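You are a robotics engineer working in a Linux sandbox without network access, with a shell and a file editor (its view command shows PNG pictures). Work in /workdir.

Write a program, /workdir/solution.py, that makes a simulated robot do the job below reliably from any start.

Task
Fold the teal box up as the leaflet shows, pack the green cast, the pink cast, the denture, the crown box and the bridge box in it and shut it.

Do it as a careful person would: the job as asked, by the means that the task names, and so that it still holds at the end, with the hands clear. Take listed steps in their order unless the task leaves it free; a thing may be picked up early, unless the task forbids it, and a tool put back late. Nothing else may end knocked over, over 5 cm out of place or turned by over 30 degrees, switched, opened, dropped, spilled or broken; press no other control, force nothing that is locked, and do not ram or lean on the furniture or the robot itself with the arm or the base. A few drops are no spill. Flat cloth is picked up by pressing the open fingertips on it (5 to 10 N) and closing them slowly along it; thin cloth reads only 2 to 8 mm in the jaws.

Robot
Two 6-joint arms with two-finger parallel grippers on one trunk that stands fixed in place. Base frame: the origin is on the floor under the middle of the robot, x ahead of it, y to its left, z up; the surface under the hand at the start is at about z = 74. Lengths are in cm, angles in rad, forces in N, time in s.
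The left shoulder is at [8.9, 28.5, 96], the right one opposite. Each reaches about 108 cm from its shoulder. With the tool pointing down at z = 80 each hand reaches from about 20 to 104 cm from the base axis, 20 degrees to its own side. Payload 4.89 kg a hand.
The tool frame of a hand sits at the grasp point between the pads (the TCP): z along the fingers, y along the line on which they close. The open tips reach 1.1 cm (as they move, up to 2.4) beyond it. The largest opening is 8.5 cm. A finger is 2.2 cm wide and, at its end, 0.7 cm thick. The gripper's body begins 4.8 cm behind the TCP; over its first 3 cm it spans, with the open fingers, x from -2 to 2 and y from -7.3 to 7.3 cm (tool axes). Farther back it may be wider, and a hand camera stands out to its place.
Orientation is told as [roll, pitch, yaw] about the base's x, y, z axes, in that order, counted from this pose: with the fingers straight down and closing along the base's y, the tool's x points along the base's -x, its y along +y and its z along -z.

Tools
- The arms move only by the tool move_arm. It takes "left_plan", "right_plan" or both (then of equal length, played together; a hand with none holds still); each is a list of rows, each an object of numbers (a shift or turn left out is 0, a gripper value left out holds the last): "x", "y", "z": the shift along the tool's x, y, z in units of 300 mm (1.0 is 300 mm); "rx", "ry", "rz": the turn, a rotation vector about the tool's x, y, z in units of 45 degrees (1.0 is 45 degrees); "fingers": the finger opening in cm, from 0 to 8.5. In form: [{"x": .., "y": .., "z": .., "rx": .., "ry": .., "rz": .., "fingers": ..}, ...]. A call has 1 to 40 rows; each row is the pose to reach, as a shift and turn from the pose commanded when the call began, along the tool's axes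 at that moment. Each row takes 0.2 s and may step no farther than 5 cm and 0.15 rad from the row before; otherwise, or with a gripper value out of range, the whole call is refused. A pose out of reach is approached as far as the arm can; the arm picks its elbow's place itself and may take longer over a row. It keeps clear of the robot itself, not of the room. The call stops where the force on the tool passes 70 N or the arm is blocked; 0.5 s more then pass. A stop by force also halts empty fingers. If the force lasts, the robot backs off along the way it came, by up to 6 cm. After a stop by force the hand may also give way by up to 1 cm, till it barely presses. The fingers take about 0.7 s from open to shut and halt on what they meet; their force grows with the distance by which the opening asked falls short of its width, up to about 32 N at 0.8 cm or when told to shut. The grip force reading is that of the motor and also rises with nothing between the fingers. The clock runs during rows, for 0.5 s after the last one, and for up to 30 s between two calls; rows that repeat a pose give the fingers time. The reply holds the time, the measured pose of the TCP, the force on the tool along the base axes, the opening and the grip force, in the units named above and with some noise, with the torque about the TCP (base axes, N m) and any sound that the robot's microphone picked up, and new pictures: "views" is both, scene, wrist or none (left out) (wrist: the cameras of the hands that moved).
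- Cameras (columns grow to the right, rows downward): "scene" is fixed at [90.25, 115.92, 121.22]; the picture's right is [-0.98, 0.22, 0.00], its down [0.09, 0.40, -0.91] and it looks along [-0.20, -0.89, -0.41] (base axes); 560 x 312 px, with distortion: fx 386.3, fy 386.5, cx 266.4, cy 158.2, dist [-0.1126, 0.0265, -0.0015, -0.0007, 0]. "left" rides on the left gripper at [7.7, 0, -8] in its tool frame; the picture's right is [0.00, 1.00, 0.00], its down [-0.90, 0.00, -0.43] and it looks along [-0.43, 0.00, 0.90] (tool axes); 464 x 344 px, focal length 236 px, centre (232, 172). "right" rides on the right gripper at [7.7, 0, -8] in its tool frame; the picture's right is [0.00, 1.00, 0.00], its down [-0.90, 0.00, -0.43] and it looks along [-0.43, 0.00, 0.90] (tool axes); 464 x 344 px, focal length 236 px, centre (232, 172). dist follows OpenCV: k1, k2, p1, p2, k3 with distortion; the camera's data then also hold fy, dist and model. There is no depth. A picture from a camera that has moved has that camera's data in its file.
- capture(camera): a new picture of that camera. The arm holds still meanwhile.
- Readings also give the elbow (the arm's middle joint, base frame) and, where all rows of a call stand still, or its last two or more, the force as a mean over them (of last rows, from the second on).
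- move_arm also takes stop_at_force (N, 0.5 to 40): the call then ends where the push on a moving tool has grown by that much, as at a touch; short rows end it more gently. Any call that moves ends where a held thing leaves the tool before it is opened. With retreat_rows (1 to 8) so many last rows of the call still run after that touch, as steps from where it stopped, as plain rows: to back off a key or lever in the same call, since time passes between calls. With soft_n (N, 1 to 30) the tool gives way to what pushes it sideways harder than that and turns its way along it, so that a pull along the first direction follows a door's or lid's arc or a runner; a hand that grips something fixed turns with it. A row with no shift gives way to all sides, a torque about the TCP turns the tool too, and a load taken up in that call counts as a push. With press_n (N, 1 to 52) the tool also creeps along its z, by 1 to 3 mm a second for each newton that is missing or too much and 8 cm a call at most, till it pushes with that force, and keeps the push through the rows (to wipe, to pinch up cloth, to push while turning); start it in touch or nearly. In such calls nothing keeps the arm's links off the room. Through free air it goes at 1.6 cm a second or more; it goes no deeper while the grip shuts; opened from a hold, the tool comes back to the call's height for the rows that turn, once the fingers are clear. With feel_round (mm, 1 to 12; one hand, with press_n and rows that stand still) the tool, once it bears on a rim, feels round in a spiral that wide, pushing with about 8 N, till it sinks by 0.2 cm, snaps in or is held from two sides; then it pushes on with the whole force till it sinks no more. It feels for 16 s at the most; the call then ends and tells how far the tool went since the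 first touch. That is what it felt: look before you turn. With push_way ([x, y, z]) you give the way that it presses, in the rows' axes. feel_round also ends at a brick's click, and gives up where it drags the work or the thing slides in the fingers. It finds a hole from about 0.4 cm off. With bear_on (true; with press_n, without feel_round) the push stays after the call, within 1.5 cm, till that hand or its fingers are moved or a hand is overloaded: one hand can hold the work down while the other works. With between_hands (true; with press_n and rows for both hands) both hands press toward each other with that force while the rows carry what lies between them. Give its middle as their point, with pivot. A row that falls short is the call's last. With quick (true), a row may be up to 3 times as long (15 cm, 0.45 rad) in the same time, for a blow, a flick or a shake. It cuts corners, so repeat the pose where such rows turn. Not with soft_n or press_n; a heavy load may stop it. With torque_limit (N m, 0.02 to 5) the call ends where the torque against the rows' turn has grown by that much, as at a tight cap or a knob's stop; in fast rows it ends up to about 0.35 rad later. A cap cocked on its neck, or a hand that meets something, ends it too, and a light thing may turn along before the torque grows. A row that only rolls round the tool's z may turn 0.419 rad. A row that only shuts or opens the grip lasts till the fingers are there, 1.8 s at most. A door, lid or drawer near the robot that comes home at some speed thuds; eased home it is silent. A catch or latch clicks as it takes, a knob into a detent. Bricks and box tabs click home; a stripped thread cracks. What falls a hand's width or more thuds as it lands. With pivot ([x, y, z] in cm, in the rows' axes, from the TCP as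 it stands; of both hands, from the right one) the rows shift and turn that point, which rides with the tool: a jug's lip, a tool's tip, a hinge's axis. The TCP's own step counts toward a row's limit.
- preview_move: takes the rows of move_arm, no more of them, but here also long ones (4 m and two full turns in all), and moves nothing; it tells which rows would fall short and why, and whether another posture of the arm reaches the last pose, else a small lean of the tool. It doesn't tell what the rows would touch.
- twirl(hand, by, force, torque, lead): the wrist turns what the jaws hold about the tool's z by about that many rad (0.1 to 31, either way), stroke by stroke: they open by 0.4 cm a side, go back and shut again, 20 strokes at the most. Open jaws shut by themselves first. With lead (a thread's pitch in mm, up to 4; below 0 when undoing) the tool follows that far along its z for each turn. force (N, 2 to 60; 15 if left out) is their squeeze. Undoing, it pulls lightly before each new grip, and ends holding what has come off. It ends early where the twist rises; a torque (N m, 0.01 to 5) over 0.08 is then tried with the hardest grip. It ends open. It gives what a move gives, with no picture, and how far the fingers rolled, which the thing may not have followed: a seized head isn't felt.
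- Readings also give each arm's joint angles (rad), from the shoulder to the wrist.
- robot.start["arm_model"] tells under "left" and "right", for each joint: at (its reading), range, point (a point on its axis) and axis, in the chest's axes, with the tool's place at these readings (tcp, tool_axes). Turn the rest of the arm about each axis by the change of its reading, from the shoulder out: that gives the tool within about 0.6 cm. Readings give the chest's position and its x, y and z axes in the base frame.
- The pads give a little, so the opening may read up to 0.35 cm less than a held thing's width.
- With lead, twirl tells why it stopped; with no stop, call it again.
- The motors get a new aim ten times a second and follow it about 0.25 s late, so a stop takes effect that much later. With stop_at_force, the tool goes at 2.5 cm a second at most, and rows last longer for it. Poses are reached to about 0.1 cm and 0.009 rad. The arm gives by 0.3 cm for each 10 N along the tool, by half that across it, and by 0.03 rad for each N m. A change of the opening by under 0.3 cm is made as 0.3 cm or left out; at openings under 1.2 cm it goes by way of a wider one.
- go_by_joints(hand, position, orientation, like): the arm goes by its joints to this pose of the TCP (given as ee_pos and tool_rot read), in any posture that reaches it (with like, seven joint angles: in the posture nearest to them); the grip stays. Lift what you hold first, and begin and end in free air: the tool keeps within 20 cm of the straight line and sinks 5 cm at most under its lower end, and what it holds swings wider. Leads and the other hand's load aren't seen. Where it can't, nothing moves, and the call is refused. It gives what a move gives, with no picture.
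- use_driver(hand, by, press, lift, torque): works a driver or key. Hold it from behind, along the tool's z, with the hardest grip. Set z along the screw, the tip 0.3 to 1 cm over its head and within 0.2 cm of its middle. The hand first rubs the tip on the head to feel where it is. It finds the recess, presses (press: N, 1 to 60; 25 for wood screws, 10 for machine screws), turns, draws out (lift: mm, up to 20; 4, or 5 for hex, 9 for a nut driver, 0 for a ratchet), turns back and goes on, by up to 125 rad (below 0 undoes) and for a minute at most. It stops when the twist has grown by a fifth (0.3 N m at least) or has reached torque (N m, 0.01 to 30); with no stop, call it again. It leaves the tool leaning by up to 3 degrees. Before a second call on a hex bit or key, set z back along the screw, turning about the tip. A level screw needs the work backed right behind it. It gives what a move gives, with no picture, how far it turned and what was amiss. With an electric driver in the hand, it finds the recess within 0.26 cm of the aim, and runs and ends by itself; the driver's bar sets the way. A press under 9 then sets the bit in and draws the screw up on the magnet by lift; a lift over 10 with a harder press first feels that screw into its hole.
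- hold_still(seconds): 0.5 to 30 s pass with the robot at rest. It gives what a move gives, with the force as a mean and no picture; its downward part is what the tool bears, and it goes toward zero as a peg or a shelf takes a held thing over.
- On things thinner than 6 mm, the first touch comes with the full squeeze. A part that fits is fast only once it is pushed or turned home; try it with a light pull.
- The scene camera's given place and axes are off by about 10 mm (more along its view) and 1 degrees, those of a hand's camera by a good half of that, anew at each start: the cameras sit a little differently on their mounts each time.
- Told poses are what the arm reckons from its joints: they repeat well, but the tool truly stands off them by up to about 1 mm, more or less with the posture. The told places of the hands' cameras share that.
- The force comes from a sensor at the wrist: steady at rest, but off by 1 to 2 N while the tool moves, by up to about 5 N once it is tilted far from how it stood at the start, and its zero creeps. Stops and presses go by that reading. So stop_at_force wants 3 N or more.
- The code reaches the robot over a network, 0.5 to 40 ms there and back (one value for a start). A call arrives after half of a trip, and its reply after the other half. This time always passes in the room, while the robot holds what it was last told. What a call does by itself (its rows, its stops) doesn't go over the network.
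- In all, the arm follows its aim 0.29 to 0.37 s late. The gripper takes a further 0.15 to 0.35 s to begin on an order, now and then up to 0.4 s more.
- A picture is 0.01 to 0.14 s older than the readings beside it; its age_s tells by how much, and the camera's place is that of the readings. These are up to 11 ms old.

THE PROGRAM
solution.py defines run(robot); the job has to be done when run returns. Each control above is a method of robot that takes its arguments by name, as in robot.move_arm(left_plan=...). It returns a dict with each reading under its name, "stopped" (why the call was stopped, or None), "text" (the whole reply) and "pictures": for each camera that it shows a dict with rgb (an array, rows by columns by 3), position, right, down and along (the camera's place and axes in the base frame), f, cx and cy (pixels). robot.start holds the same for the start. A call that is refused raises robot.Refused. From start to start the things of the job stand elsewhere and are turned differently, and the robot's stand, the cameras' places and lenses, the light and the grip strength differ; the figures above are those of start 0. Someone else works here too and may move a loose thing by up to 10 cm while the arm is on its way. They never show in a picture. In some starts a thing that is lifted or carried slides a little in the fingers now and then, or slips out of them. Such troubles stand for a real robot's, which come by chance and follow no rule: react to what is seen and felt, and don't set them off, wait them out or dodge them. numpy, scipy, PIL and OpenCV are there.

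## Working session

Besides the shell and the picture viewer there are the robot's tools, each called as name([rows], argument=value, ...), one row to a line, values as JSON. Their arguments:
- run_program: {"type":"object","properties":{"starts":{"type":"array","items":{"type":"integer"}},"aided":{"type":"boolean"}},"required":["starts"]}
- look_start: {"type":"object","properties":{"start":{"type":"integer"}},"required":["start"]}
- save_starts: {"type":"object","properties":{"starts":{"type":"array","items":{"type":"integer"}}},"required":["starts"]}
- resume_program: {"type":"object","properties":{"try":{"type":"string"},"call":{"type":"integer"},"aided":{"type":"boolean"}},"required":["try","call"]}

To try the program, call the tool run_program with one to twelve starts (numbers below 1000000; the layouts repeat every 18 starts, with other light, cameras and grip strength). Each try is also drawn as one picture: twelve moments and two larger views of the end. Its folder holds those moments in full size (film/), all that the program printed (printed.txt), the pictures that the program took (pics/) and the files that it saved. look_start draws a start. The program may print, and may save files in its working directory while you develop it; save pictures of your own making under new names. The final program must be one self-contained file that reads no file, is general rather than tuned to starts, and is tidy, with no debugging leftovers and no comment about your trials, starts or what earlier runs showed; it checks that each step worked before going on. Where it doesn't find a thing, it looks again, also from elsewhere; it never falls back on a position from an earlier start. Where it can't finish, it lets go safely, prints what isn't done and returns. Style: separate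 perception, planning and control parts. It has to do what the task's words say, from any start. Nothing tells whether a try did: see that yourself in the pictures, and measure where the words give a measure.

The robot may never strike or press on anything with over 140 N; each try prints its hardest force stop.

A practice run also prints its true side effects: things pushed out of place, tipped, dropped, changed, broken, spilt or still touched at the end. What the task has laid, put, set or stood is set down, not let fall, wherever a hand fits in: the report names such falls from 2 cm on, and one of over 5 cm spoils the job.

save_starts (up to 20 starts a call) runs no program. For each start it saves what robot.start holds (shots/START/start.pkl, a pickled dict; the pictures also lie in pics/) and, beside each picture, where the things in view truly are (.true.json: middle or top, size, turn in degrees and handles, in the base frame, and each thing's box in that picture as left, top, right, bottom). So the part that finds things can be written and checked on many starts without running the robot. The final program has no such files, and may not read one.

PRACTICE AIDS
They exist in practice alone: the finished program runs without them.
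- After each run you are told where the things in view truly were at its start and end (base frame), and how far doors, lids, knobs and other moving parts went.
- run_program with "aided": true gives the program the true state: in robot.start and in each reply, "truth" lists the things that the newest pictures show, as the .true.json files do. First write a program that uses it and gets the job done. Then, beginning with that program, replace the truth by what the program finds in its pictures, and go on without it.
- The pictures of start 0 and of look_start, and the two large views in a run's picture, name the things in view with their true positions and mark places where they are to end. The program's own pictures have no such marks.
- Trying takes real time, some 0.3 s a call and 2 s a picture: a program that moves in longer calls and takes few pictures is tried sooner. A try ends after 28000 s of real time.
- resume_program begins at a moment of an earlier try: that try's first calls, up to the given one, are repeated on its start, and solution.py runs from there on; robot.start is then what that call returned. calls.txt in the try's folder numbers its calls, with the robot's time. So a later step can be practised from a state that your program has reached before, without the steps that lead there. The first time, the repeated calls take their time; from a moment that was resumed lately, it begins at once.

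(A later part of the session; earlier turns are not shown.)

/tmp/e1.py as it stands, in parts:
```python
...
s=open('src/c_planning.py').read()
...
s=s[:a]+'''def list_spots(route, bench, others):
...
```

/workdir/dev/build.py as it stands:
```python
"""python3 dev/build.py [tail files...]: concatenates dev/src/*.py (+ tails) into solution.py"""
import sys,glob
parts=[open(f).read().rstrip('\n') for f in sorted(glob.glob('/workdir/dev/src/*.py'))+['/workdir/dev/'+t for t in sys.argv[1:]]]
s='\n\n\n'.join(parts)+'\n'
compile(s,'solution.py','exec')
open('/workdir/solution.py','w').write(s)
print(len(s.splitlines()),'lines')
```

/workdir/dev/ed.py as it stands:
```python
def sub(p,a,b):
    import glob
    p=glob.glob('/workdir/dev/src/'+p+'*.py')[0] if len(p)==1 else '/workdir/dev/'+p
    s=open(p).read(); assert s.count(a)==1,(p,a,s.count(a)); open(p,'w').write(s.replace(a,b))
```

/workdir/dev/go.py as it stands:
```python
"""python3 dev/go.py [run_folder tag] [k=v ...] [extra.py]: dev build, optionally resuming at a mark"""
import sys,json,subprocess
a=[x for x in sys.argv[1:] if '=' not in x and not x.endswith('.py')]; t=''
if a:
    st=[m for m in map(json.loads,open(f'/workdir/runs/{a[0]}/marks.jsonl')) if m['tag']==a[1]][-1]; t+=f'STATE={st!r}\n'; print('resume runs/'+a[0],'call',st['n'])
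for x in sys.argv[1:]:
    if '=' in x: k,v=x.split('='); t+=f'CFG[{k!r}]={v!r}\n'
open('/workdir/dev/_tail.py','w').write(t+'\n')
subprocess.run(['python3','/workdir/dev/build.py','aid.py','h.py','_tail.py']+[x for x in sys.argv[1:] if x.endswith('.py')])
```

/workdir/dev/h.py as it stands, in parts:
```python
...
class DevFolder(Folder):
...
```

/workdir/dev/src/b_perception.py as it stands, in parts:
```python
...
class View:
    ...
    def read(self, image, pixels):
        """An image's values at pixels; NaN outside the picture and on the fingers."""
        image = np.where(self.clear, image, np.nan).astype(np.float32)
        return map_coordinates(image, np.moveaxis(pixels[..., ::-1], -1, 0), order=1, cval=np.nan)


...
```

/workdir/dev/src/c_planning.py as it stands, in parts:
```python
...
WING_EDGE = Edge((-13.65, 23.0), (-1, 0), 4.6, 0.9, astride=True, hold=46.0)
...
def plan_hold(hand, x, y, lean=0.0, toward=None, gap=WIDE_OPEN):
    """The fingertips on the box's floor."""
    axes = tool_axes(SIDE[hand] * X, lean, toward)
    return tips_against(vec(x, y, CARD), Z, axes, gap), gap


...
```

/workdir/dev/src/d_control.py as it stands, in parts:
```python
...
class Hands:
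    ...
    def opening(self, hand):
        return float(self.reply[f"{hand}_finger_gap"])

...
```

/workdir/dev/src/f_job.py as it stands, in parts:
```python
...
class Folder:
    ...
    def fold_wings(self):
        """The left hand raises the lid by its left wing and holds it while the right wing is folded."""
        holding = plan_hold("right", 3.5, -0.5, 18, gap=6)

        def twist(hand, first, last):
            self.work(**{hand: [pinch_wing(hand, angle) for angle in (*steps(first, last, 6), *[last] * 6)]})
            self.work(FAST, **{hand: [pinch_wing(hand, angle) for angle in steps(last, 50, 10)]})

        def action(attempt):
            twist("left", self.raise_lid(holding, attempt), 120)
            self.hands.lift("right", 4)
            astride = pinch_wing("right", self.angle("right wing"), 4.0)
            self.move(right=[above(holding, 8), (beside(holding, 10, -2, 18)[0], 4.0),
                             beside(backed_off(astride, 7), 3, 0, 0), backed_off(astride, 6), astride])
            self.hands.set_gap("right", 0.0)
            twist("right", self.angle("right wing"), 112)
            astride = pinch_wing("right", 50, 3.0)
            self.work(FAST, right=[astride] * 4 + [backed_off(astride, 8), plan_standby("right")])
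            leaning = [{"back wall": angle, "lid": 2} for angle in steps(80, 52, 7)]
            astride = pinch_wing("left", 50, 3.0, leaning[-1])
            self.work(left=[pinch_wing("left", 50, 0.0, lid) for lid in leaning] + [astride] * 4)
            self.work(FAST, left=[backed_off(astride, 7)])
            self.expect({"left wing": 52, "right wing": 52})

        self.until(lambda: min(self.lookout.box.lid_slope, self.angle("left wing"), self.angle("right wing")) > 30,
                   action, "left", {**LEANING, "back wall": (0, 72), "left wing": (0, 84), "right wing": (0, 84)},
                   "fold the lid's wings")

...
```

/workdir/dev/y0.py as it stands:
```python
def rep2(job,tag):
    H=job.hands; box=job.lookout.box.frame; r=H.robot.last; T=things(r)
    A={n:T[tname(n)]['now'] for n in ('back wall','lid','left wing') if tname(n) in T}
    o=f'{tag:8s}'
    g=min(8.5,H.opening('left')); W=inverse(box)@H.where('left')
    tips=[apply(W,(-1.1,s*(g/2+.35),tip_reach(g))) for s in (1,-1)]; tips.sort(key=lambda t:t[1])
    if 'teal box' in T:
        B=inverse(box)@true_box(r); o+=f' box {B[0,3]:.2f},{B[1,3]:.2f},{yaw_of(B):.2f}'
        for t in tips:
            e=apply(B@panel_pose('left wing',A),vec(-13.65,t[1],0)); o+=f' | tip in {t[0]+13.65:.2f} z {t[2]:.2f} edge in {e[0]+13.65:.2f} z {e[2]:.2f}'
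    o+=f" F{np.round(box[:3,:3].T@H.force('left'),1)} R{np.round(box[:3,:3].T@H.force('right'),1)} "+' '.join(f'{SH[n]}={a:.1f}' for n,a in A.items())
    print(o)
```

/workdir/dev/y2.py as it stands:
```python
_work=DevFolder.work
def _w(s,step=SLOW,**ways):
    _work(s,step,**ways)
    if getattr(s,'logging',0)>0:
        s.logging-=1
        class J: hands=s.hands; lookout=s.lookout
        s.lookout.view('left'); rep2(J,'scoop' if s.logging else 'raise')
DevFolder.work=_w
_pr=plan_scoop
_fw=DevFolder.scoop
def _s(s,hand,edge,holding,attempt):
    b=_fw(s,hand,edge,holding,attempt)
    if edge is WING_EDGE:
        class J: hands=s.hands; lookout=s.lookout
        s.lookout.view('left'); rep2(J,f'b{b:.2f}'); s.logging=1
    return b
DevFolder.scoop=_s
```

```bash
cd /workdir && cat runs/083_start107/out.txt | cut -c1-200
```

```text
==== 18
down     box 0.07,-0.09,-0.07 R tcp [ 4.12 -0.47  2.71] rot [-0.2  0.2 -0.1] g6.05 F[ 0.8 -0.5  0.5] M[ 4. 16. -3.] grip 0.2
p10      box 0.07,-0.09,-0.07 R tcp [ 4.1  -0.44  2.34] rot [-0.2  0.2 -0.1] g6.16 F[-0.2 -2.2  9.6] M[-15.  12.   4.] grip 2.1
p20      box 0.07,-0.09,-0.07 R tcp [ 4.07 -0.42  2.29] rot [-0.2  0.2 -0.1] g6.32 F[-2.6 -2.3 18.9] M[-21.  14.   0.] grip 5.6
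p30      box 0.08,-0.08,-0.06 R tcp [ 4.07 -0.38  2.16] rot [-0.4  0.3 -0.1] g6.59 F[-4.1 -3.9 29.3] M[-49.   1.   2.] grip 10.7
p38      box 0.09,-0.07,-0.05 R tcp [ 4.03 -0.37  2.08] rot [-0.7  0.4 -0.1] g6.83 F[-4.7 -5.7 36.8] M[-63.   2.   2.] grip 14.5
p46      box 0.10,-0.05,-0.14 R tcp [ 3.93 -0.37  1.73] rot [-0.7  0.2 -0. ] g7.67 F[-8.5 -6.3 38.3] M[-52.   2. -16.] grip 17.5
wait     box 0.13,-0.07,-0.24 R tcp [ 3.85 -0.2   1.28] rot [-2.4  0.2  0.4] g8.53 F[-10.3   2.3  43.9] M[-187.   14.    2.] grip 14.1
wait     box 0.15,-0.07,-0.30 R tcp [ 3.85 -0.17  1.22] rot [-2.5  0.2  0.7] g8.61 F[-11.1   2.5  44.1] M[-198.    7.   -6.] grip 14.6
   STOPPED 297 stopped in row 1 (right hand): the held thing left the tool; the commanded pose is now the measured one
[302 t=599] look box 54.9,-0.5,-52.3 err -0.08,0.09,0.1 | true LS=90 RS=90 LFE=90 RFE=90 LBE=87 RBE=86 FW=90 WT=91 IW=89 | seen 
==== 10
down     box 0.10,-0.09,-0.13 R tcp [ 3.84 -0.47  2.65] rot [-0.1 -0.1  0.3] g6.05 F[ 0.4 -0.3  0.5] M[ 2. 10.  0.] grip 0.0
p10      box 0.10,-0.09,-0.13 R tcp [ 3.81 -0.44  2.26] rot [-0.1 -0.1  0.3] g6.16 F[-1.9 -1.  10.3] M[-2.  3.  0.] grip 1.8
p20      box 0.10,-0.09,-0.13 R tcp [ 3.83 -0.39  2.17] rot [-0.2  0.   0.3] g6.37 F[-2.7 -2.2 18.9] M[-34.   1.  -1.] grip 6.2
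p30      box 0.10,-0.09,-0.13 R tcp [ 3.79 -0.35  2.07] rot [-0.5  0.2  0.3] g6.64 F[-3.8 -4.7 29.8] M[-57. -10.   2.] grip 11.5
p38      box 0.10,-0.08,-0.05 R tcp [ 3.79 -0.36  1.95] rot [-0.5  0.3  0.3] g6.91 F[-4.  -6.6 37.4] M[-66. -11.   1.] grip 16.8
p46      box 0.10,-0.08,-0.05 R tcp [ 3.69 -0.24  1.28] rot [-1.8  0.2  0.4] g8.29 F[-8.3  0.5 37.6] M[-139.  -13.    1.] grip 15.4
wait     box 0.10,-0.08,-0.05 R tcp [ 3.66 -0.17  1.06] rot [-2.7  0.3  0.6] g8.64 F[-6.4  3.3 44.1] M[-202.    4.   -5.] grip 14.2
wait     box 0.10,-0.09,-0.13 R tcp [ 3.67 -0.17  1.06] rot [-2.7  0.4  0.7] g8.64 F[-6.9  3.8 44.2] M[-211.  -20.  -16.] grip 14.7
   STOPPED 320 stopped in row 1 (right hand): the held thing left the tool; the commanded pose is now the measured one
[325 t=628] look box 55.2,-0.3,-52.1 err -0.08,0.08,0.1 | true LS=90 RS=90 LFE=90 RFE=90 LBE=87 RBE=86 FW=90 WT=90 IW=90 | seen 
```

```bash
cd /workdir
cd dev && python3 - <<'E'
exec(open('ed.py').read())
sub('f','''        holding = plan_hold("right", 3.5, -0.5, 18, gap=6)
''','''        holding = plan_hold("right", 3.5, -0.5, 18, gap=2.5)
''')
E
cd .. && cat > dev/y4.py <<'E'
_s2=DevFolder.scoop
def _s3(s,hand,edge,holding,attempt):
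    b=_s2(s,hand,edge,holding,attempt)
    if edge is WING_EDGE: print('   holder gap',s.hands.opening('right'),'grip',s.hands.reply['right_grasp_force'])
    return b
DevFolder.scoop=_s3
E
python3 dev/go.py 082_start107 backears last=flap y0.py y2.py y4.py
```

```text
2534 lines
resume runs/082_start107 call 279
```

resume_program(try="082_start107", call=279, aided=true)

```text
start 107: the program ran to its end; ended at 669 s after 42 calls; force stops 0; side effects: none; picture: runs/084_start107/film.png
truly, at the start (base frame, cm): teal box middle [73.7, 22.9, 74.1], turned -52.0 degrees; green cast middle [109.3, 46.8, 75.3], turned 143.0 degrees; teal box inside top [73.8, 23.0, 74.3], turned -52.0 degrees; pink cast middle [103.7, 59.0, 75.3], turned 59.0 degrees; denture middle [81.2, -5.6, 75.0], turned 127.0 degrees; crown box middle [60.1, -1.5, 75.1], turned 179.0 degrees; bridge box middle [43.8, 5.4, 75.1], turned 80.0 degrees; teal box right front ear middle [72.8, 6.5, 74.1], turned to -0.0 degrees (shut 90.0, open 0.0); teal box left side middle [66.0, 32.6, 74.1], turned to 0.0 degrees (shut 90.0, open 0.0); teal box inner wall middle [60.2, 12.4, 74.1], turned to -0.0 degrees (shut 90.0, open 0.0); teal box left back ear middle [74.5, 39.2, 74.1], turned to 0.0 degrees (shut 90.0, open 0.0); teal box wall top middle [62.6, 14.2, 74.1], turned to -0.0 degrees (shut 90.0, open 0.0); teal box left front ear middle [57.6, 26.0, 74.1], turned to -0.0 degrees (shut 90.0, open 0.0); teal box front wall middle [65.1, 16.1, 74.1], turned to -0.0 degrees (shut 90.0, open 0.0); teal box left lid wing middle [83.8, 45.1, 74.1], turned to 0.0 degrees (shut 90.0, open 0.0); teal box right side middle [81.3, 13.1, 74.1], turned to 0.0 degrees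 (shut 90.0, open 0.0)
truly, at the end (base frame, cm): teal box middle [55.1, -0.6, 74.1], turned -52.0 degrees; green cast middle [74.1, -20.1, 75.3], turned 56.0 degrees; teal box inside top [55.2, -0.5, 74.3], turned -52.0 degrees; pink cast middle [59.1, -26.2, 75.3], turned -75.0 degrees; denture middle [79.0, -30.1, 75.0], turned 126.0 degrees; crown box middle [70.0, -36.0, 75.1], turned 126.0 degrees; bridge box middle [85.1, -21.0, 75.1], turned 36.0 degrees; teal box right lid wing middle [75.8, 2.0, 83.6], turned to 49.0 degrees (shut 90.0, open 0.0); teal box left lid wing middle [62.9, 18.7, 83.6], turned to 51.7 degrees (shut 90.0, open 0.0); teal box lid flap middle [74.7, 14.6, 89.0], turned to 52.6 degrees (shut 90.0, open 0.0); teal box lid middle [69.9, 10.8, 82.1], turned to -0.0 degrees (shut 90.0, open 0.0); teal box right back ear middle [65.5, -1.0, 76.9], turned to 86.5 degrees (shut 90.0, open 0.0); teal box left back ear middle [57.3, 9.6, 76.9], turned to 87.1 degrees (shut 90.0, open 0.0); teal box left side middle [49.2, 7.1, 76.9], turned to 90.2 degrees (shut 90.0, open 0.0); teal box right side middle [61.0, -8.2, 76.9], turned to 90.3 degrees (shut 90.0, open 0.0); teal box wall top middle [48.9, -5.4, 79.6], turned to 91.7 degrees (shut 90.0, open 0.0)
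truly, parts that move: teal box right front ear turns from 90 (shut) to 0 (open) degrees: -0 at the start, -0 to -0 on the way, -0 at the end; teal box left side turns from 90 (shut) to 0 (open) degrees: 0 at the start, 0 to 90.3 on the way, 90.2 at the end; teal box inner wall turns from 90 (shut) to 0 (open) degrees: -0 at the start, -0 to 87.5 on the way, 87.5 at the end; teal box left back ear turns from 90 (shut) to 0 (open) degrees: 0 at the start, 0 to 89.5 on the way, 87.1 at the end; teal box wall top turns from 90 (shut) to 0 (open) degrees: -0 at the start, -0 to 91.7 on the way, 91.7 at the end; teal box left front ear turns from 90 (shut) to 0 (open) degrees: -0 at the start, -0 to -0 on the way, -0 at the end; teal box front wall turns from 90 (shut) to 0 (open) degrees: -0 at the start, -0 to 89.5 on the way, 89.5 at the end; teal box left lid wing turns from 90 (shut) to 0 (open) degrees: 0 at the start, 0 to 116 on the way, 51.7 at the end
```

```bash
cd /workdir && cat $(ls -d runs/*_start107 | tail -1)/out.txt | grep -v "held thing" | cut -c1-220
```

```text
b0.29    box 0.18,0.01,-0.56 | tip in -0.73 z 1.19 edge in 0.38 z 0.79 | tip in 0.49 z 1.07 edge in 0.43 z 1.07 F[-1.8 -0.5  3.9] R[-2.6 -6.6 46.3] BW=3.1 LW=1.7
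   holder gap 2.83 grip 6.6
raise    box 0.23,0.06,-0.85 | tip in 1.40 z 14.47 edge in 0.37 z -5.21 | tip in 1.40 z 14.46 edge in 0.37 z 0.05 F[-0.1  0.2  0.8] R[-2.  -6.3 46.5] BW=87.3 LID=8.4 LW=4.2
[307 t=639] look box 55.0,-0.6,-52.2 err -0.09,0.15,0.2 | true LS=90 RS=90 LFE=90 RFE=90 LBE=87 RBE=86 FW=90 WT=92 IW=88 BW=36 LW=52 RW=49 | seen BW=37 LID=2 LW=52 RW=51
[307 t=639] ==== MARK wings 13:00:12
[321 t=669] look box 55.1,-0.6,-52.3 err -0.07,0.17,0.1 | true LS=90 RS=90 LFE=90 RFE=90 LBE=87 RBE=86 FW=90 WT=92 IW=88 BW=37 FLAP=53 LW=52 RW=49 | seen BW=37 LID=2 FLAP=50
[321 t=669] ==== MARK flap 13:00:49
```

```bash
cd /workdir && python3 dev/build.py && cp solution.py dev/solution_v4.py && diff dev/solution_v3.py solution.py; python3 -m pyflakes solution.py 2>/dev/null; grep -nE "open\(|pickle|truth" solution.py
```

```text
2336 lines
939a940
> HOLD = 30.0
946c947,948
<     Both fingers end up under the panel, or astride it.
---
>     Both fingers end up under the panel, or astride it.  The farther the edge is from the floor,
>     the harder the other hand has to hold the box, or it turns away under the push.
952a955
>     hold: float = HOLD
960c963
< WING_EDGE = Edge((-13.65, 23.0), (-1, 0), 4.6, 0.9, astride=True)
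---
> WING_EDGE = Edge((-13.65, 23.0), (-1, 0), 4.6, 0.9, astride=True, hold=46.0)
1090c1093
< def plan_raise_lid(first, last):
---
> def plan_raise_lid(bite):
1093,1094c1096,1098
<     for angle in steps(first, last, 6):
<         edge = apply(panel_pose("left wing", {"back wall": angle}), vec(-13.65, 25.0, 0))
---
>     for angle in steps(8, 92, 6):
>         inward = np.interp(angle, (25, 60), (bite - 0.1, 0))
>         edge = apply(panel_pose("left wing", {"back wall": angle}), vec(inward - 13.65, 25.0, 0))
2010c2014
<     def hold_down(self, holder, holding, **starts):
---
>     def hold_down(self, holder, holding, newtons=HOLD, **starts):
2017c2021
<         self.hands.press(holder, 30, bear_on=True)
---
>         self.hands.press(holder, newtons, bear_on=True)
2019c2023
<     def come_down(self, hand, start, holding):
---
>     def come_down(self, hand, start, holding, newtons=HOLD):
2022c2026
<         self.hold_down(OTHER[hand], holding, **{hand: start})
---
>         self.hold_down(OTHER[hand], holding, newtons, **{hand: start})
2024,2025c2028,2032
<     def scoop(self, hand, edge, holding):
<         """Feels for the table and for a flat panel's edge, and gets the fingers under the panel."""
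---
>     def scoop(self, hand, edge, holding, attempt):
>         """Feels for the table and for a flat panel's edge, and gets the fingers under the panel.
> 
>         Each new attempt pushes harder against the edge; tells by how much the fingers went past it.
>         """
2027c2034
<         self.come_down(hand, start, holding)
---
>         self.come_down(hand, start, holding, edge.hold)
2040c2047
<                 bite += (6 - push) / 20
---
>                 bite += (6 + 1.5 * attempt - push) / 20
2042a2050
>         return bite
2067c2075
<                 self.scoop(hand, side_edge(hand), holding)
---
>                 self.scoop(hand, side_edge(hand), holding, attempt)
2093,2094c2101,2102
<         def action(_):
<             self.scoop("right", FRONT_EDGE, FRONT_HOLD)
---
>         def action(attempt):
>             self.scoop("right", FRONT_EDGE, FRONT_HOLD, attempt)
2140c2148
<         holding = plan_hold("right", 3.5, -0.5, 18, gap=6)
---
>         holding = plan_hold("right", 3.5, -0.5, 18, gap=2.5)
2146,2147c2154,2155
<         def action(_):
<             twist("left", self.raise_lid(holding), 120)
---
>         def action(attempt):
>             twist("left", self.raise_lid(holding, attempt), 120)
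2166c2174
<     def raise_lid(self, holding):
---
>     def raise_lid(self, holding, attempt):
2170,2171c2178,2179
<             self.scoop("left", WING_EDGE, holding)
<             self.work(left=plan_raise_lid(8, 92))
---
>             bite = self.scoop("left", WING_EDGE, holding, attempt)
>             self.work(left=plan_raise_lid(bite))
2172a2181,2182
>             if self.hands.opening("left") < CARD / 3:
>                 raise Failure("the wing is not between the fingers")
```

run_program(starts=[413,414,415,416,417,418,419,420,421,422,423,424])

```text
start 413: the program ran to its end; ended at 861 s after 421 calls; force stops 0; side effects: none; picture: runs/085_start413/film.png
truly, at the start (base frame, cm): teal box middle [73.7, 22.9, 74.1], turned -52.0 degrees; green cast middle [109.3, 46.8, 75.3], turned 143.0 degrees; teal box inside top [73.8, 23.0, 74.3], turned -52.0 degrees; pink cast middle [103.7, 59.0, 75.3], turned 59.0 degrees; denture middle [81.2, -5.6, 75.0], turned 127.0 degrees; crown box middle [60.1, -1.5, 75.1], turned 179.0 degrees; bridge box middle [43.8, 5.4, 75.1], turned 80.0 degrees; teal box left front ear middle [57.6, 26.0, 74.1], turned to -0.0 degrees (shut 90.0, open 0.0); teal box left side middle [66.0, 32.6, 74.1], turned to 0.0 degrees (shut 90.0, open 0.0); teal box inner wall middle [60.2, 12.4, 74.1], turned to -0.0 degrees (shut 90.0, open 0.0); teal box left back ear middle [74.5, 39.3, 74.1], turned to 0.0 degrees (shut 90.0, open 0.0); teal box wall top middle [62.6, 14.2, 74.1], turned to -0.0 degrees (shut 90.0, open 0.0); teal box right front ear middle [72.8, 6.5, 74.1], turned to -0.0 degrees (shut 90.0, open 0.0); teal box front wall middle [65.1, 16.1, 74.1], turned to -0.0 degrees (shut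 90.0, open 0.0); teal box back wall middle [82.3, 29.6, 74.1], turned to -0.0 degrees (shut 90.0, open 0.0); teal box left lid wing middle [83.8, 45.1, 74.1], turned to 0.0 degrees (shut 90.0, open 0.0)
truly, at the end (base frame, cm): teal box left lid wing middle [49.2, 7.7, 77.7], turned to 88.2 degrees (shut 90.0, open 0.0); teal box right lid wing middle [60.8, -6.8, 77.7], turned to 88.1 degrees (shut 90.0, open 0.0); teal box left side middle [48.7, 7.7, 76.9], turned to 90.0 degrees (shut 90.0, open 0.0); teal box right side middle [60.8, -7.3, 76.9], turned to 89.8 degrees (shut 90.0, open 0.0); teal box lid middle [55.3, 0.7, 79.8], turned to 91.1 degrees (shut 90.0, open 0.0); teal box wall top middle [48.6, -4.7, 79.7], turned to 90.0 degrees (shut 90.0, open 0.0); teal box back wall middle [61.2, 5.4, 76.9], turned to 87.6 degrees (shut 90.0, open 0.0); teal box inner wall middle [48.9, -4.5, 76.9], turned to 89.2 degrees (shut 90.0, open 0.0); teal box front wall middle [48.4, -4.9, 76.9], turned to 89.5 degrees (shut 90.0, open 0.0)
truly, parts that move: teal box left front ear turns from 90 (shut) to 0 (open) degrees: -0 at the start, -63.9 to 144.1 on the way, 89.6 at the end; teal box left side turns from 90 (shut) to 0 (open) degrees: 0 at the start, 0 to 156.5 on the way, 90 at the end; teal box inner wall turns from 90 (shut) to 0 (open) degrees: -0 at the start, -0 to 108.7 on the way, 89.2 at the end; teal box left back ear turns from 90 (shut) to 0 (open) degrees: 0 at the start, -63.8 to 148.9 on the way, 89.5 at the end; teal box wall top turns from 90 (shut) to 0 (open) degrees: -0 at the start, -0 to 98.4 on the way, 90 at the end; teal box right front ear turns from 90 (shut) to 0 (open) degrees: -0 at the start, -68.1 to 142.8 on the way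, 89.6 at the end; teal box front wall turns from 90 (shut) to 0 (open) degrees: -0 at the start, -0 to 90.8 on the way, 89.5 at the end; teal box back wall turns from 90 (shut) to 0 (open) degrees: -0 at the start, -0 to 90.4 on the way, 87.6 at the end
The denture has slipped out of the fingers.
The box is folded, packed and shut.

start 414: the program ran to its end; ended at 841 s after 400 calls; force stops 0; side effects: none; picture: runs/085_start414/film.png
truly, at the start (base frame, cm): teal box middle [70.1, 18.4, 74.1], turned -26.0 degrees; green cast middle [87.8, 61.0, 75.3], turned 139.0 degrees; teal box inside top [70.2, 18.5, 74.3], turned -26.0 degrees; pink cast middle [102.7, 57.6, 75.3], turned 34.0 degrees; denture middle [52.0, -7.0, 75.0], turned -132.0 degrees; crown box middle [71.9, -9.0, 75.1], turned -21.0 degrees; bridge box middle [44.0, 12.1, 75.1], turned -93.0 degrees; teal box inner wall middle [62.5, 3.1, 74.1], turned to -0.0 degrees (shut 90.0, open 0.0); teal box wall top middle [63.9, 5.8, 74.1], turned to -0.0 degrees (shut 90.0, open 0.0); teal box front wall middle [65.2, 8.6, 74.1], turned to -0.0 degrees (shut 90.0, open 0.0); teal box left front ear middle [54.2, 14.2, 74.1], turned to -0.0 degrees (shut 90.0, open 0.0); teal box right front ear middle [76.4, 3.2, 74.1], turned to -0.0 degrees (shut 90.0, open 0.0); teal box left back ear middle [63.7, 33.5, 74.1], turned to 0.0 degrees (shut 90.0, open 0.0); teal box left side middle [59.0, 23.9, 74.1], turned to 0.0 degrees (shut 90.0, open 0.0); teal box left lid wing middle [69.5, 42.8, 74.1], turned to 0.0 degrees (shut 90.0, open 0.0); teal box right side middle [81.2, 12.9, 74.1], turned to 0.0 degrees (shut 90.0, open 0.0)
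truly, at the end (base frame, cm): teal box left lid wing middle [48.4, 14.2, 77.8], turned to 88.2 degrees (shut 90.0, open 0.0); teal box right lid wing middle [56.7, -2.3, 77.8], turned to 88.2 degrees (shut 90.0, open 0.0); teal box left side middle [47.9, 14.4, 76.9], turned to 90.0 degrees (shut 90.0, open 0.0); teal box right side middle [56.6, -2.8, 76.9], turned to 90.0 degrees (shut 90.0, open 0.0); teal box lid middle [52.9, 6.2, 79.9], turned to 90.5 degrees (shut 90.0, open 0.0); teal box wall top middle [45.2, 2.3, 79.7], turned to 90.1 degrees (shut 90.0, open 0.0); teal box back wall middle [59.7, 9.5, 76.9], turned to 87.5 degrees (shut 90.0, open 0.0); teal box lid flap middle [46.0, 2.7, 77.9], turned to 89.0 degrees (shut 90.0, open 0.0); teal box inner wall middle [45.6, 2.5, 76.9], turned to 89.2 degrees (shut 90.0, open 0.0); teal box front wall middle [45.0, 2.1, 76.9], turned to 89.5 degrees (shut 90.0, open 0.0)
truly, parts that move: teal box inner wall turns from 90 (shut) to 0 (open) degrees: -0 at the start, -0 to 108.7 on the way, 89.2 at the end; teal box wall top turns from 90 (shut) to 0 (open) degrees: -0 at the start, -0 to 98.4 on the way, 90.1 at the end; teal box front wall turns from 90 (shut) to 0 (open) degrees: -0 at the start, -0 to 90.7 on the way, 89.5 at the end; teal box left front ear turns from 90 (shut) to 0 (open) degrees: -0 at the start, -67.7 to 144.5 on the way, 89.6 at the end; teal box right front ear turns from 90 (shut) to 0 (open) degrees: -0 at the start, -65.5 to 144 on the way, 89.6 at the end; teal box left back ear turns from 90 (shut) to 0 (open) degrees: 0 at the start, -67.7 to 147.9 on the way, 89.5 at the end; teal box left side turns from 90 (shut) to 0 (open) degrees: 0 at the start, 0 to 157.7 on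 the way, 90 at the end; teal box left lid wing turns from 90 (shut) to 0 (open) degrees: 0 at the start, 0 to 119.3 on the way, 88.2 at the end
The box is folded, packed and shut.

start 415: the program ran to its end; ended at 907 s after 447 calls; force stops 0; side effects: none; picture: runs/085_start415/film.png
truly, at the start (base frame, cm): teal box middle [72.0, 23.9, 74.1], turned -28.0 degrees; green cast middle [103.0, 62.4, 75.3], turned -176.0 degrees; teal box inside top [72.1, 24.1, 74.3], turned -28.0 degrees; pink cast middle [109.1, 45.5, 75.3], turned 178.0 degrees; denture middle [68.3, -14.8, 75.0], turned -166.0 degrees; crown box middle [48.9, 8.2, 75.1], turned 45.0 degrees; bridge box middle [58.4, 2.1, 75.1], turned 114.0 degrees; teal box inner wall middle [64.0, 8.9, 74.1], turned to -0.0 degrees (shut 90.0, open 0.0); teal box wall top middle [65.5, 11.5, 74.1], turned to -0.0 degrees (shut 90.0, open 0.0); teal box left back ear middle [66.1, 39.2, 74.1], turned to 0.0 degrees (shut 90.0, open 0.0); teal box front wall middle [66.9, 14.3, 74.1], turned to -0.0 degrees (shut 90.0, open 0.0); teal box left side middle [61.0, 29.7, 74.1], turned to 0.0 degrees (shut 90.0, open 0.0); teal box left lid wing middle [72.2, 48.4, 74.1], turned to 0.0 degrees (shut 90.0, open 0.0); teal box right front ear middle [77.9, 8.6, 74.1], turned to -0.0 degrees (shut 90.0, open 0.0); teal box left front ear middle [56.0, 20.2, 74.1], turned to -0.0 degrees (shut 90.0, open 0.0); teal box back wall middle [77.1, 33.6, 74.1], turned to -0.0 degrees (shut 90.0, open 0.0)
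truly, at the end (base frame, cm): teal box left lid wing middle [49.6, 7.3, 77.8], turned to 88.1 degrees (shut 90.0, open 0.0); teal box right lid wing middle [60.4, -7.7, 77.8], turned to 88.2 degrees (shut 90.0, open 0.0); teal box left side middle [49.1, 7.5, 76.9], turned to 90.0 degrees (shut 90.0, open 0.0); teal box right side middle [60.4, -8.2, 76.9], turned to 90.1 degrees (shut 90.0, open 0.0); teal box lid middle [55.3, 0.1, 79.9], turned to 90.8 degrees (shut 90.0, open 0.0); teal box wall top middle [48.4, -5.0, 79.6], turned to 91.0 degrees (shut 90.0, open 0.0); teal box back wall middle [61.4, 4.5, 76.9], turned to 87.6 degrees (shut 90.0, open 0.0); teal box lid flap middle [49.0, -4.5, 77.8], turned to 88.7 degrees (shut 90.0, open 0.0); teal box inner wall middle [48.7, -4.7, 76.9], turned to 88.3 degrees (shut 90.0, open 0.0); teal box front wall middle [48.1, -5.2, 76.9], turned to 89.5 degrees (shut 90.0, open 0.0)
truly, parts that move: teal box inner wall turns from 90 (shut) to 0 (open) degrees: -0 at the start, -0 to 108.9 on the way, 88.3 at the end; teal box wall top turns from 90 (shut) to 0 (open) degrees: -0 at the start, -0 to 98.5 on the way, 91 at the end; teal box left back ear turns from 90 (shut) to 0 (open) degrees: 0 at the start, -66.9 to 147.3 on the way, 89.5 at the end; teal box front wall turns from 90 (shut) to 0 (open) degrees: -0 at the start, -0 to 90.8 on the way, 89.5 at the end; teal box left side turns from 90 (shut) to 0 (open) degrees: 0 at the start, 0 to 157.5 on the way, 90 at the end; teal box left lid wing turns from 90 (shut) to 0 (open) degrees: 0 at the start, 0 to 118.8 on the way, 88.1 at the end; teal box right front ear turns from 90 (shut) to 0 (open) degrees: -0 at the start, -66.3 to 145 on the way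, 89.6 at the end; teal box left front ear turns from 90 (shut) to 0 (open) degrees: -0 at the start, -67 to 144.3 on the way, 89.6 at the end
The pink cast has slipped out of the fingers.
The box is folded, packed and shut.

start 416: the program ran to its end; ended at 917 s after 451 calls; force stops 0; side effects: none; picture: runs/085_start416/film.png
truly, at the start (base frame, cm): teal box middle [81.5, 36.2, 74.1], turned 167.0 degrees; green cast middle [107.4, 47.9, 75.3], turned 115.0 degrees; teal box inside top [81.4, 36.0, 74.3], turned 167.0 degrees; pink cast middle [101.0, 66.1, 75.3], turned -6.0 degrees; denture middle [59.1, 0.6, 75.0], turned 17.0 degrees; crown box middle [80.6, -10.5, 75.1], turned 133.0 degrees; bridge box middle [43.9, 4.3, 75.1], turned 37.0 degrees; teal box lid flap middle [74.4, 5.7, 74.1], turned to 0.0 degrees (shut 90.0, open 0.0); teal box right side middle [69.4, 39.0, 74.1], turned to 0.0 degrees (shut 90.0, open 0.0); teal box right front ear middle [71.8, 49.5, 74.1], turned to -0.0 degrees (shut 90.0, open 0.0); teal box right back ear middle [66.9, 28.5, 74.1], turned to 0.0 degrees (shut 90.0, open 0.0); teal box right lid wing middle [65.5, 17.6, 74.1], turned to 0.0 degrees (shut 90.0, open 0.0); teal box lid middle [76.6, 15.4, 74.1], turned to 0.0 degrees (shut 90.0, open 0.0)
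truly, at the end (base frame, cm): teal box left lid wing middle [48.8, 12.8, 77.6], turned to 88.2 degrees (shut 90.0, open 0.0); teal box right lid wing middle [57.9, -3.4, 77.6], turned to 88.2 degrees (shut 90.0, open 0.0); teal box left side middle [48.4, 12.9, 76.9], turned to 90.2 degrees (shut 90.0, open 0.0); teal box right side middle [57.8, -3.9, 76.9], turned to 90.2 degrees (shut 90.0, open 0.0); teal box lid middle [53.7, 4.9, 79.8], turned to 91.5 degrees (shut 90.0, open 0.0); teal box wall top middle [46.2, 0.7, 79.7], turned to 89.9 degrees (shut 90.0, open 0.0); teal box back wall middle [60.3, 8.6, 76.9], turned to 87.6 degrees (shut 90.0, open 0.0); teal box inner wall middle [46.5, 0.9, 76.9], turned to 89.3 degrees (shut 90.0, open 0.0); teal box front wall middle [45.9, 0.5, 76.9], turned to 89.5 degrees (shut 90.0, open 0.0)
truly, parts that move: teal box lid flap turns from 90 (shut) to 0 (open) degrees: 0 at the start, -0.1 to 108.5 on the way, 88.1 at the end; teal box right side turns from 90 (shut) to 0 (open) degrees: 0 at the start, 0 to 157.6 on the way, 90.2 at the end; teal box right front ear turns from 90 (shut) to 0 (open) degrees: -0 at the start, -67.5 to 144.8 on the way, 89.6 at the end; teal box right back ear turns from 90 (shut) to 0 (open) degrees: 0 at the start, -67.4 to 147.7 on the way, 89.5 at the end; teal box right lid wing turns from 90 (shut) to 0 (open) degrees: 0 at the start, -0.6 to 111 on the way, 88.2 at the end; teal box lid turns from 90 (shut) to 0 (open) degrees: 0 at the start, -0.2 to 91.5 on the way, 91.5 at the end; teal box back wall turns from 90 (shut) to 0 (open) degrees: -0 at the start, -0.1 to 90.4 on the way, 87.6 at the end; teal box front wall turns from 90 (shut) to 0 (open) degrees: -0 at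 the start, -0 to 90.7 on the way, 89.5 at the end
The box is folded, packed and shut.

start 417: the program ran to its end; ended at 910 s after 422 calls; force stops 0; side effects: none; picture: runs/085_start417/film.png
truly, at the start (base frame, cm): teal box middle [78.9, 26.2, 74.1], turned -40.0 degrees; green cast middle [110.9, 46.4, 75.3], turned 27.0 degrees; teal box inside top [79.0, 26.3, 74.3], turned -40.0 degrees; pink cast middle [104.7, 57.2, 75.3], turned -163.0 degrees; denture middle [59.4, -16.8, 75.0], turned 34.0 degrees; crown box middle [47.0, -1.3, 75.1], turned -102.0 degrees; bridge box middle [51.7, 16.2, 75.1], turned -173.0 degrees; teal box left front ear middle [62.5, 25.8, 74.1], turned to -0.0 degrees (shut 90.0, open 0.0); teal box left side middle [69.3, 34.1, 74.1], turned to 0.0 degrees (shut 90.0, open 0.0); teal box inner wall middle [68.0, 13.0, 74.1], turned to -0.0 degrees (shut 90.0, open 0.0); teal box wall top middle [69.9, 15.4, 74.1], turned to -0.0 degrees (shut 90.0, open 0.0); teal box front wall middle [71.9, 17.7, 74.1], turned to -0.0 degrees (shut 90.0, open 0.0); teal box left back ear middle [76.2, 42.4, 74.1], turned to 0.0 degrees (shut 90.0, open 0.0); teal box right front ear middle [81.6, 10.0, 74.1], turned to -0.0 degrees (shut 90.0, open 0.0); leaflet middle [95.3, -4.2, 87.3], turned -132.0 degrees
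truly, at the end (base frame, cm): teal box left lid wing middle [48.2, 9.0, 77.7], turned to 88.2 degrees (shut 90.0, open 0.0); teal box left side middle [47.7, 9.1, 76.9], turned to 90.2 degrees (shut 90.0, open 0.0); teal box right lid wing middle [58.1, -6.7, 77.7], turned to 88.2 degrees (shut 90.0, open 0.0); teal box right side middle [58.0, -7.2, 76.9], turned to 90.0 degrees (shut 90.0, open 0.0); teal box lid middle [53.5, 1.3, 79.8], turned to 91.4 degrees (shut 90.0, open 0.0); teal box wall top middle [46.2, -3.3, 79.6], turned to 91.3 degrees (shut 90.0, open 0.0); teal box back wall middle [59.9, 5.4, 76.9], turned to 87.6 degrees (shut 90.0, open 0.0); teal box lid flap middle [46.9, -2.8, 77.6], turned to 88.2 degrees (shut 90.0, open 0.0); teal box inner wall middle [46.6, -3.0, 76.9], turned to 87.9 degrees (shut 90.0, open 0.0); teal box front wall middle [45.9, -3.4, 76.9], turned to 89.5 degrees (shut 90.0, open 0.0); leaflet middle [95.3, -4.2, 87.3], turned -132.0 degrees
truly, parts that move: teal box left front ear turns from 90 (shut) to 0 (open) degrees: -0 at the start, -65.8 to 143.9 on the way, 89.6 at the end; teal box left side turns from 90 (shut) to 0 (open) degrees: 0 at the start, 0 to 157 on the way, 90.2 at the end; teal box inner wall turns from 90 (shut) to 0 (open) degrees: -0 at the start, -0 to 108.5 on the way, 87.9 at the end; teal box wall top turns from 90 (shut) to 0 (open) degrees: -0 at the start, -0 to 98.5 on the way, 91.3 at the end; teal box front wall turns from 90 (shut) to 0 (open) degrees: -0 at the start, -0 to 90.8 on the way, 89.5 at the end; teal box left back ear turns from 90 (shut) to 0 (open) degrees: 0 at the start, -65.7 to 148.1 on the way, 89.5 at the end; teal box right front ear turns from 90 (shut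) to 0 (open) degrees: -0 at the start, -67.7 to 143.5 on the way, 89.6 at the end; teal box back wall turns from 90 (shut) to 0 (open) degrees: -0 at the start, -0 to 90.4 on the way, 87.6 at the end
The box is folded, packed and shut.

start 418: the program ran to its end; ended at 874 s after 417 calls; force stops 0; side effects: none; picture: runs/085_start418/film.png
truly, at the start (base frame, cm): teal box middle [72.3, 25.7, 74.1], turned -42.0 degrees; green cast middle [95.4, 56.3, 75.3], turned -20.0 degrees; teal box inside top [72.4, 25.9, 74.3], turned -42.0 degrees; pink cast middle [105.8, 49.0, 75.3], turned 177.0 degrees; denture middle [65.8, -3.2, 75.0], turned -110.0 degrees; crown box middle [50.4, 3.0, 75.1], turned -1.0 degrees; bridge box middle [47.6, 11.2, 75.1], turned -110.0 degrees; teal box left side middle [63.1, 34.1, 74.1], turned to -0.0 degrees (shut 90.0, open 0.0); teal box inner wall middle [60.8, 13.1, 74.1], turned to -0.0 degrees (shut 90.0, open 0.0); teal box left front ear middle [55.9, 26.1, 74.1], turned to -0.0 degrees (shut 90.0, open 0.0); teal box wall top middle [62.9, 15.3, 74.1], turned to -0.0 degrees (shut 90.0, open 0.0); teal box left back ear middle [70.3, 42.0, 74.1], turned to 0.0 degrees (shut 90.0, open 0.0); teal box right front ear middle [74.3, 9.4, 74.1], turned to -0.0 degrees (shut 90.0, open 0.0); teal box front wall middle [65.0, 17.6, 74.1], turned to -0.0 degrees (shut 90.0, open 0.0); teal box left lid wing middle [78.5, 49.4, 74.1], turned to 0.0 degrees (shut 90.0, open 0.0); teal box back wall middle [79.6, 33.8, 74.1], turned to -0.0 degrees (shut 90.0, open 0.0)
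truly, at the end (base frame, cm): teal box left lid wing middle [48.9, 8.4, 77.8], turned to 88.2 degrees (shut 90.0, open 0.0); teal box right lid wing middle [58.4, -7.5, 77.8], turned to 88.2 degrees (shut 90.0, open 0.0); teal box left side middle [48.4, 8.6, 76.9], turned to 90.0 degrees (shut 90.0, open 0.0); teal box right side middle [58.3, -8.0, 76.9], turned to 90.0 degrees (shut 90.0, open 0.0); teal box lid middle [54.0, 0.7, 79.9], turned to 90.7 degrees (shut 90.0, open 0.0); teal box wall top middle [46.6, -3.7, 79.7], turned to 90.2 degrees (shut 90.0, open 0.0); teal box back wall middle [60.4, 4.6, 76.9], turned to 87.6 degrees (shut 90.0, open 0.0); teal box lid flap middle [47.3, -3.3, 77.8], turned to 88.8 degrees (shut 90.0, open 0.0); teal box inner wall middle [46.9, -3.5, 76.9], turned to 89.0 degrees (shut 90.0, open 0.0); teal box front wall middle [46.3, -3.9, 76.9], turned to 89.5 degrees (shut 90.0, open 0.0); leaflet middle [98.6, -7.0, 87.3], turned -141.0 degrees
truly, parts that move: teal box left side turns from 90 (shut) to 0 (open) degrees: -0 at the start, -0 to 157.6 on the way, 90 at the end; teal box inner wall turns from 90 (shut) to 0 (open) degrees: -0 at the start, -0 to 109 on the way, 89 at the end; teal box left front ear turns from 90 (shut) to 0 (open) degrees: -0 at the start, -67.6 to 143.9 on the way, 89.6 at the end; teal box wall top turns from 90 (shut) to 0 (open) degrees: -0 at the start, -0 to 98.4 on the way, 90.2 at the end; teal box left back ear turns from 90 (shut) to 0 (open) degrees: 0 at the start, -67.5 to 148.4 on the way, 89.5 at the end; teal box right front ear turns from 90 (shut) to 0 (open) degrees: -0 at the start, -64.4 to 143.3 on the way, 89.6 at the end; teal box front wall turns from 90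 (shut) to 0 (open) degrees: -0 at the start, -0 to 90.8 on the way, 89.5 at the end; teal box left lid wing turns from 90 (shut) to 0 (open) degrees: 0 at the start, 0 to 119.5 on the way, 88.2 at the end
The box is folded, packed and shut.

start 419: the program ran to its end; ended at 850 s after 419 calls; force stops 0; side effects: none; picture: runs/085_start419/film.png
truly, at the start (base frame, cm): teal box middle [75.3, 18.6, 74.1], turned -29.0 degrees; green cast middle [103.9, 54.7, 75.3], turned -34.0 degrees; teal box inside top [75.4, 18.7, 74.3], turned -29.0 degrees; pink cast middle [107.3, 44.4, 75.3], turned -143.0 degrees; denture middle [69.1, -11.9, 75.0], turned -35.0 degrees; crown box middle [52.7, 10.1, 75.1], turned -156.0 degrees; bridge box middle [50.0, -2.8, 75.1], turned -149.0 degrees; teal box left back ear middle [69.8, 34.0, 74.1], turned to 0.0 degrees (shut 90.0, open 0.0); teal box left lid wing middle [76.1, 43.0, 74.1], turned to 0.0 degrees (shut 90.0, open 0.0); teal box left side middle [64.5, 24.7, 74.1], turned to 0.0 degrees (shut 90.0, open 0.0); teal box inner wall middle [66.9, 3.7, 74.1], turned to -0.0 degrees (shut 90.0, open 0.0); teal box wall top middle [68.4, 6.4, 74.1], turned to -0.0 degrees (shut 90.0, open 0.0); teal box back wall middle [80.7, 28.1, 74.1], turned to -0.0 degrees (shut 90.0, open 0.0); teal box lid middle [85.8, 37.1, 74.1], turned to 0.0 degrees (shut 90.0, open 0.0); teal box front wall middle [69.9, 9.0, 74.1], turned to -0.0 degrees (shut 90.0, open 0.0); teal box left front ear middle [59.2, 15.3, 74.1], turned to -0.0 degrees (shut 90.0, open 0.0)
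truly, at the end (base frame, cm): teal box left lid wing middle [49.3, 8.5, 77.7], turned to 88.2 degrees (shut 90.0, open 0.0); teal box left side middle [48.8, 8.6, 76.9], turned to 90.0 degrees (shut 90.0, open 0.0); teal box right lid wing middle [59.9, -6.7, 77.7], turned to 88.1 degrees (shut 90.0, open 0.0); teal box right side middle [59.9, -7.2, 76.9], turned to 90.0 degrees (shut 90.0, open 0.0); teal box lid middle [54.9, 1.2, 79.9], turned to 90.9 degrees (shut 90.0, open 0.0); teal box wall top middle [47.9, -3.8, 79.6], turned to 91.3 degrees (shut 90.0, open 0.0); teal box back wall middle [61.1, 5.5, 76.9], turned to 87.6 degrees (shut 90.0, open 0.0); teal box lid flap middle [48.6, -3.3, 77.7], turned to 88.7 degrees (shut 90.0, open 0.0); teal box inner wall middle [48.2, -3.5, 76.9], turned to 87.9 degrees (shut 90.0, open 0.0); teal box front wall middle [47.7, -4.0, 76.9], turned to 89.5 degrees (shut 90.0, open 0.0)
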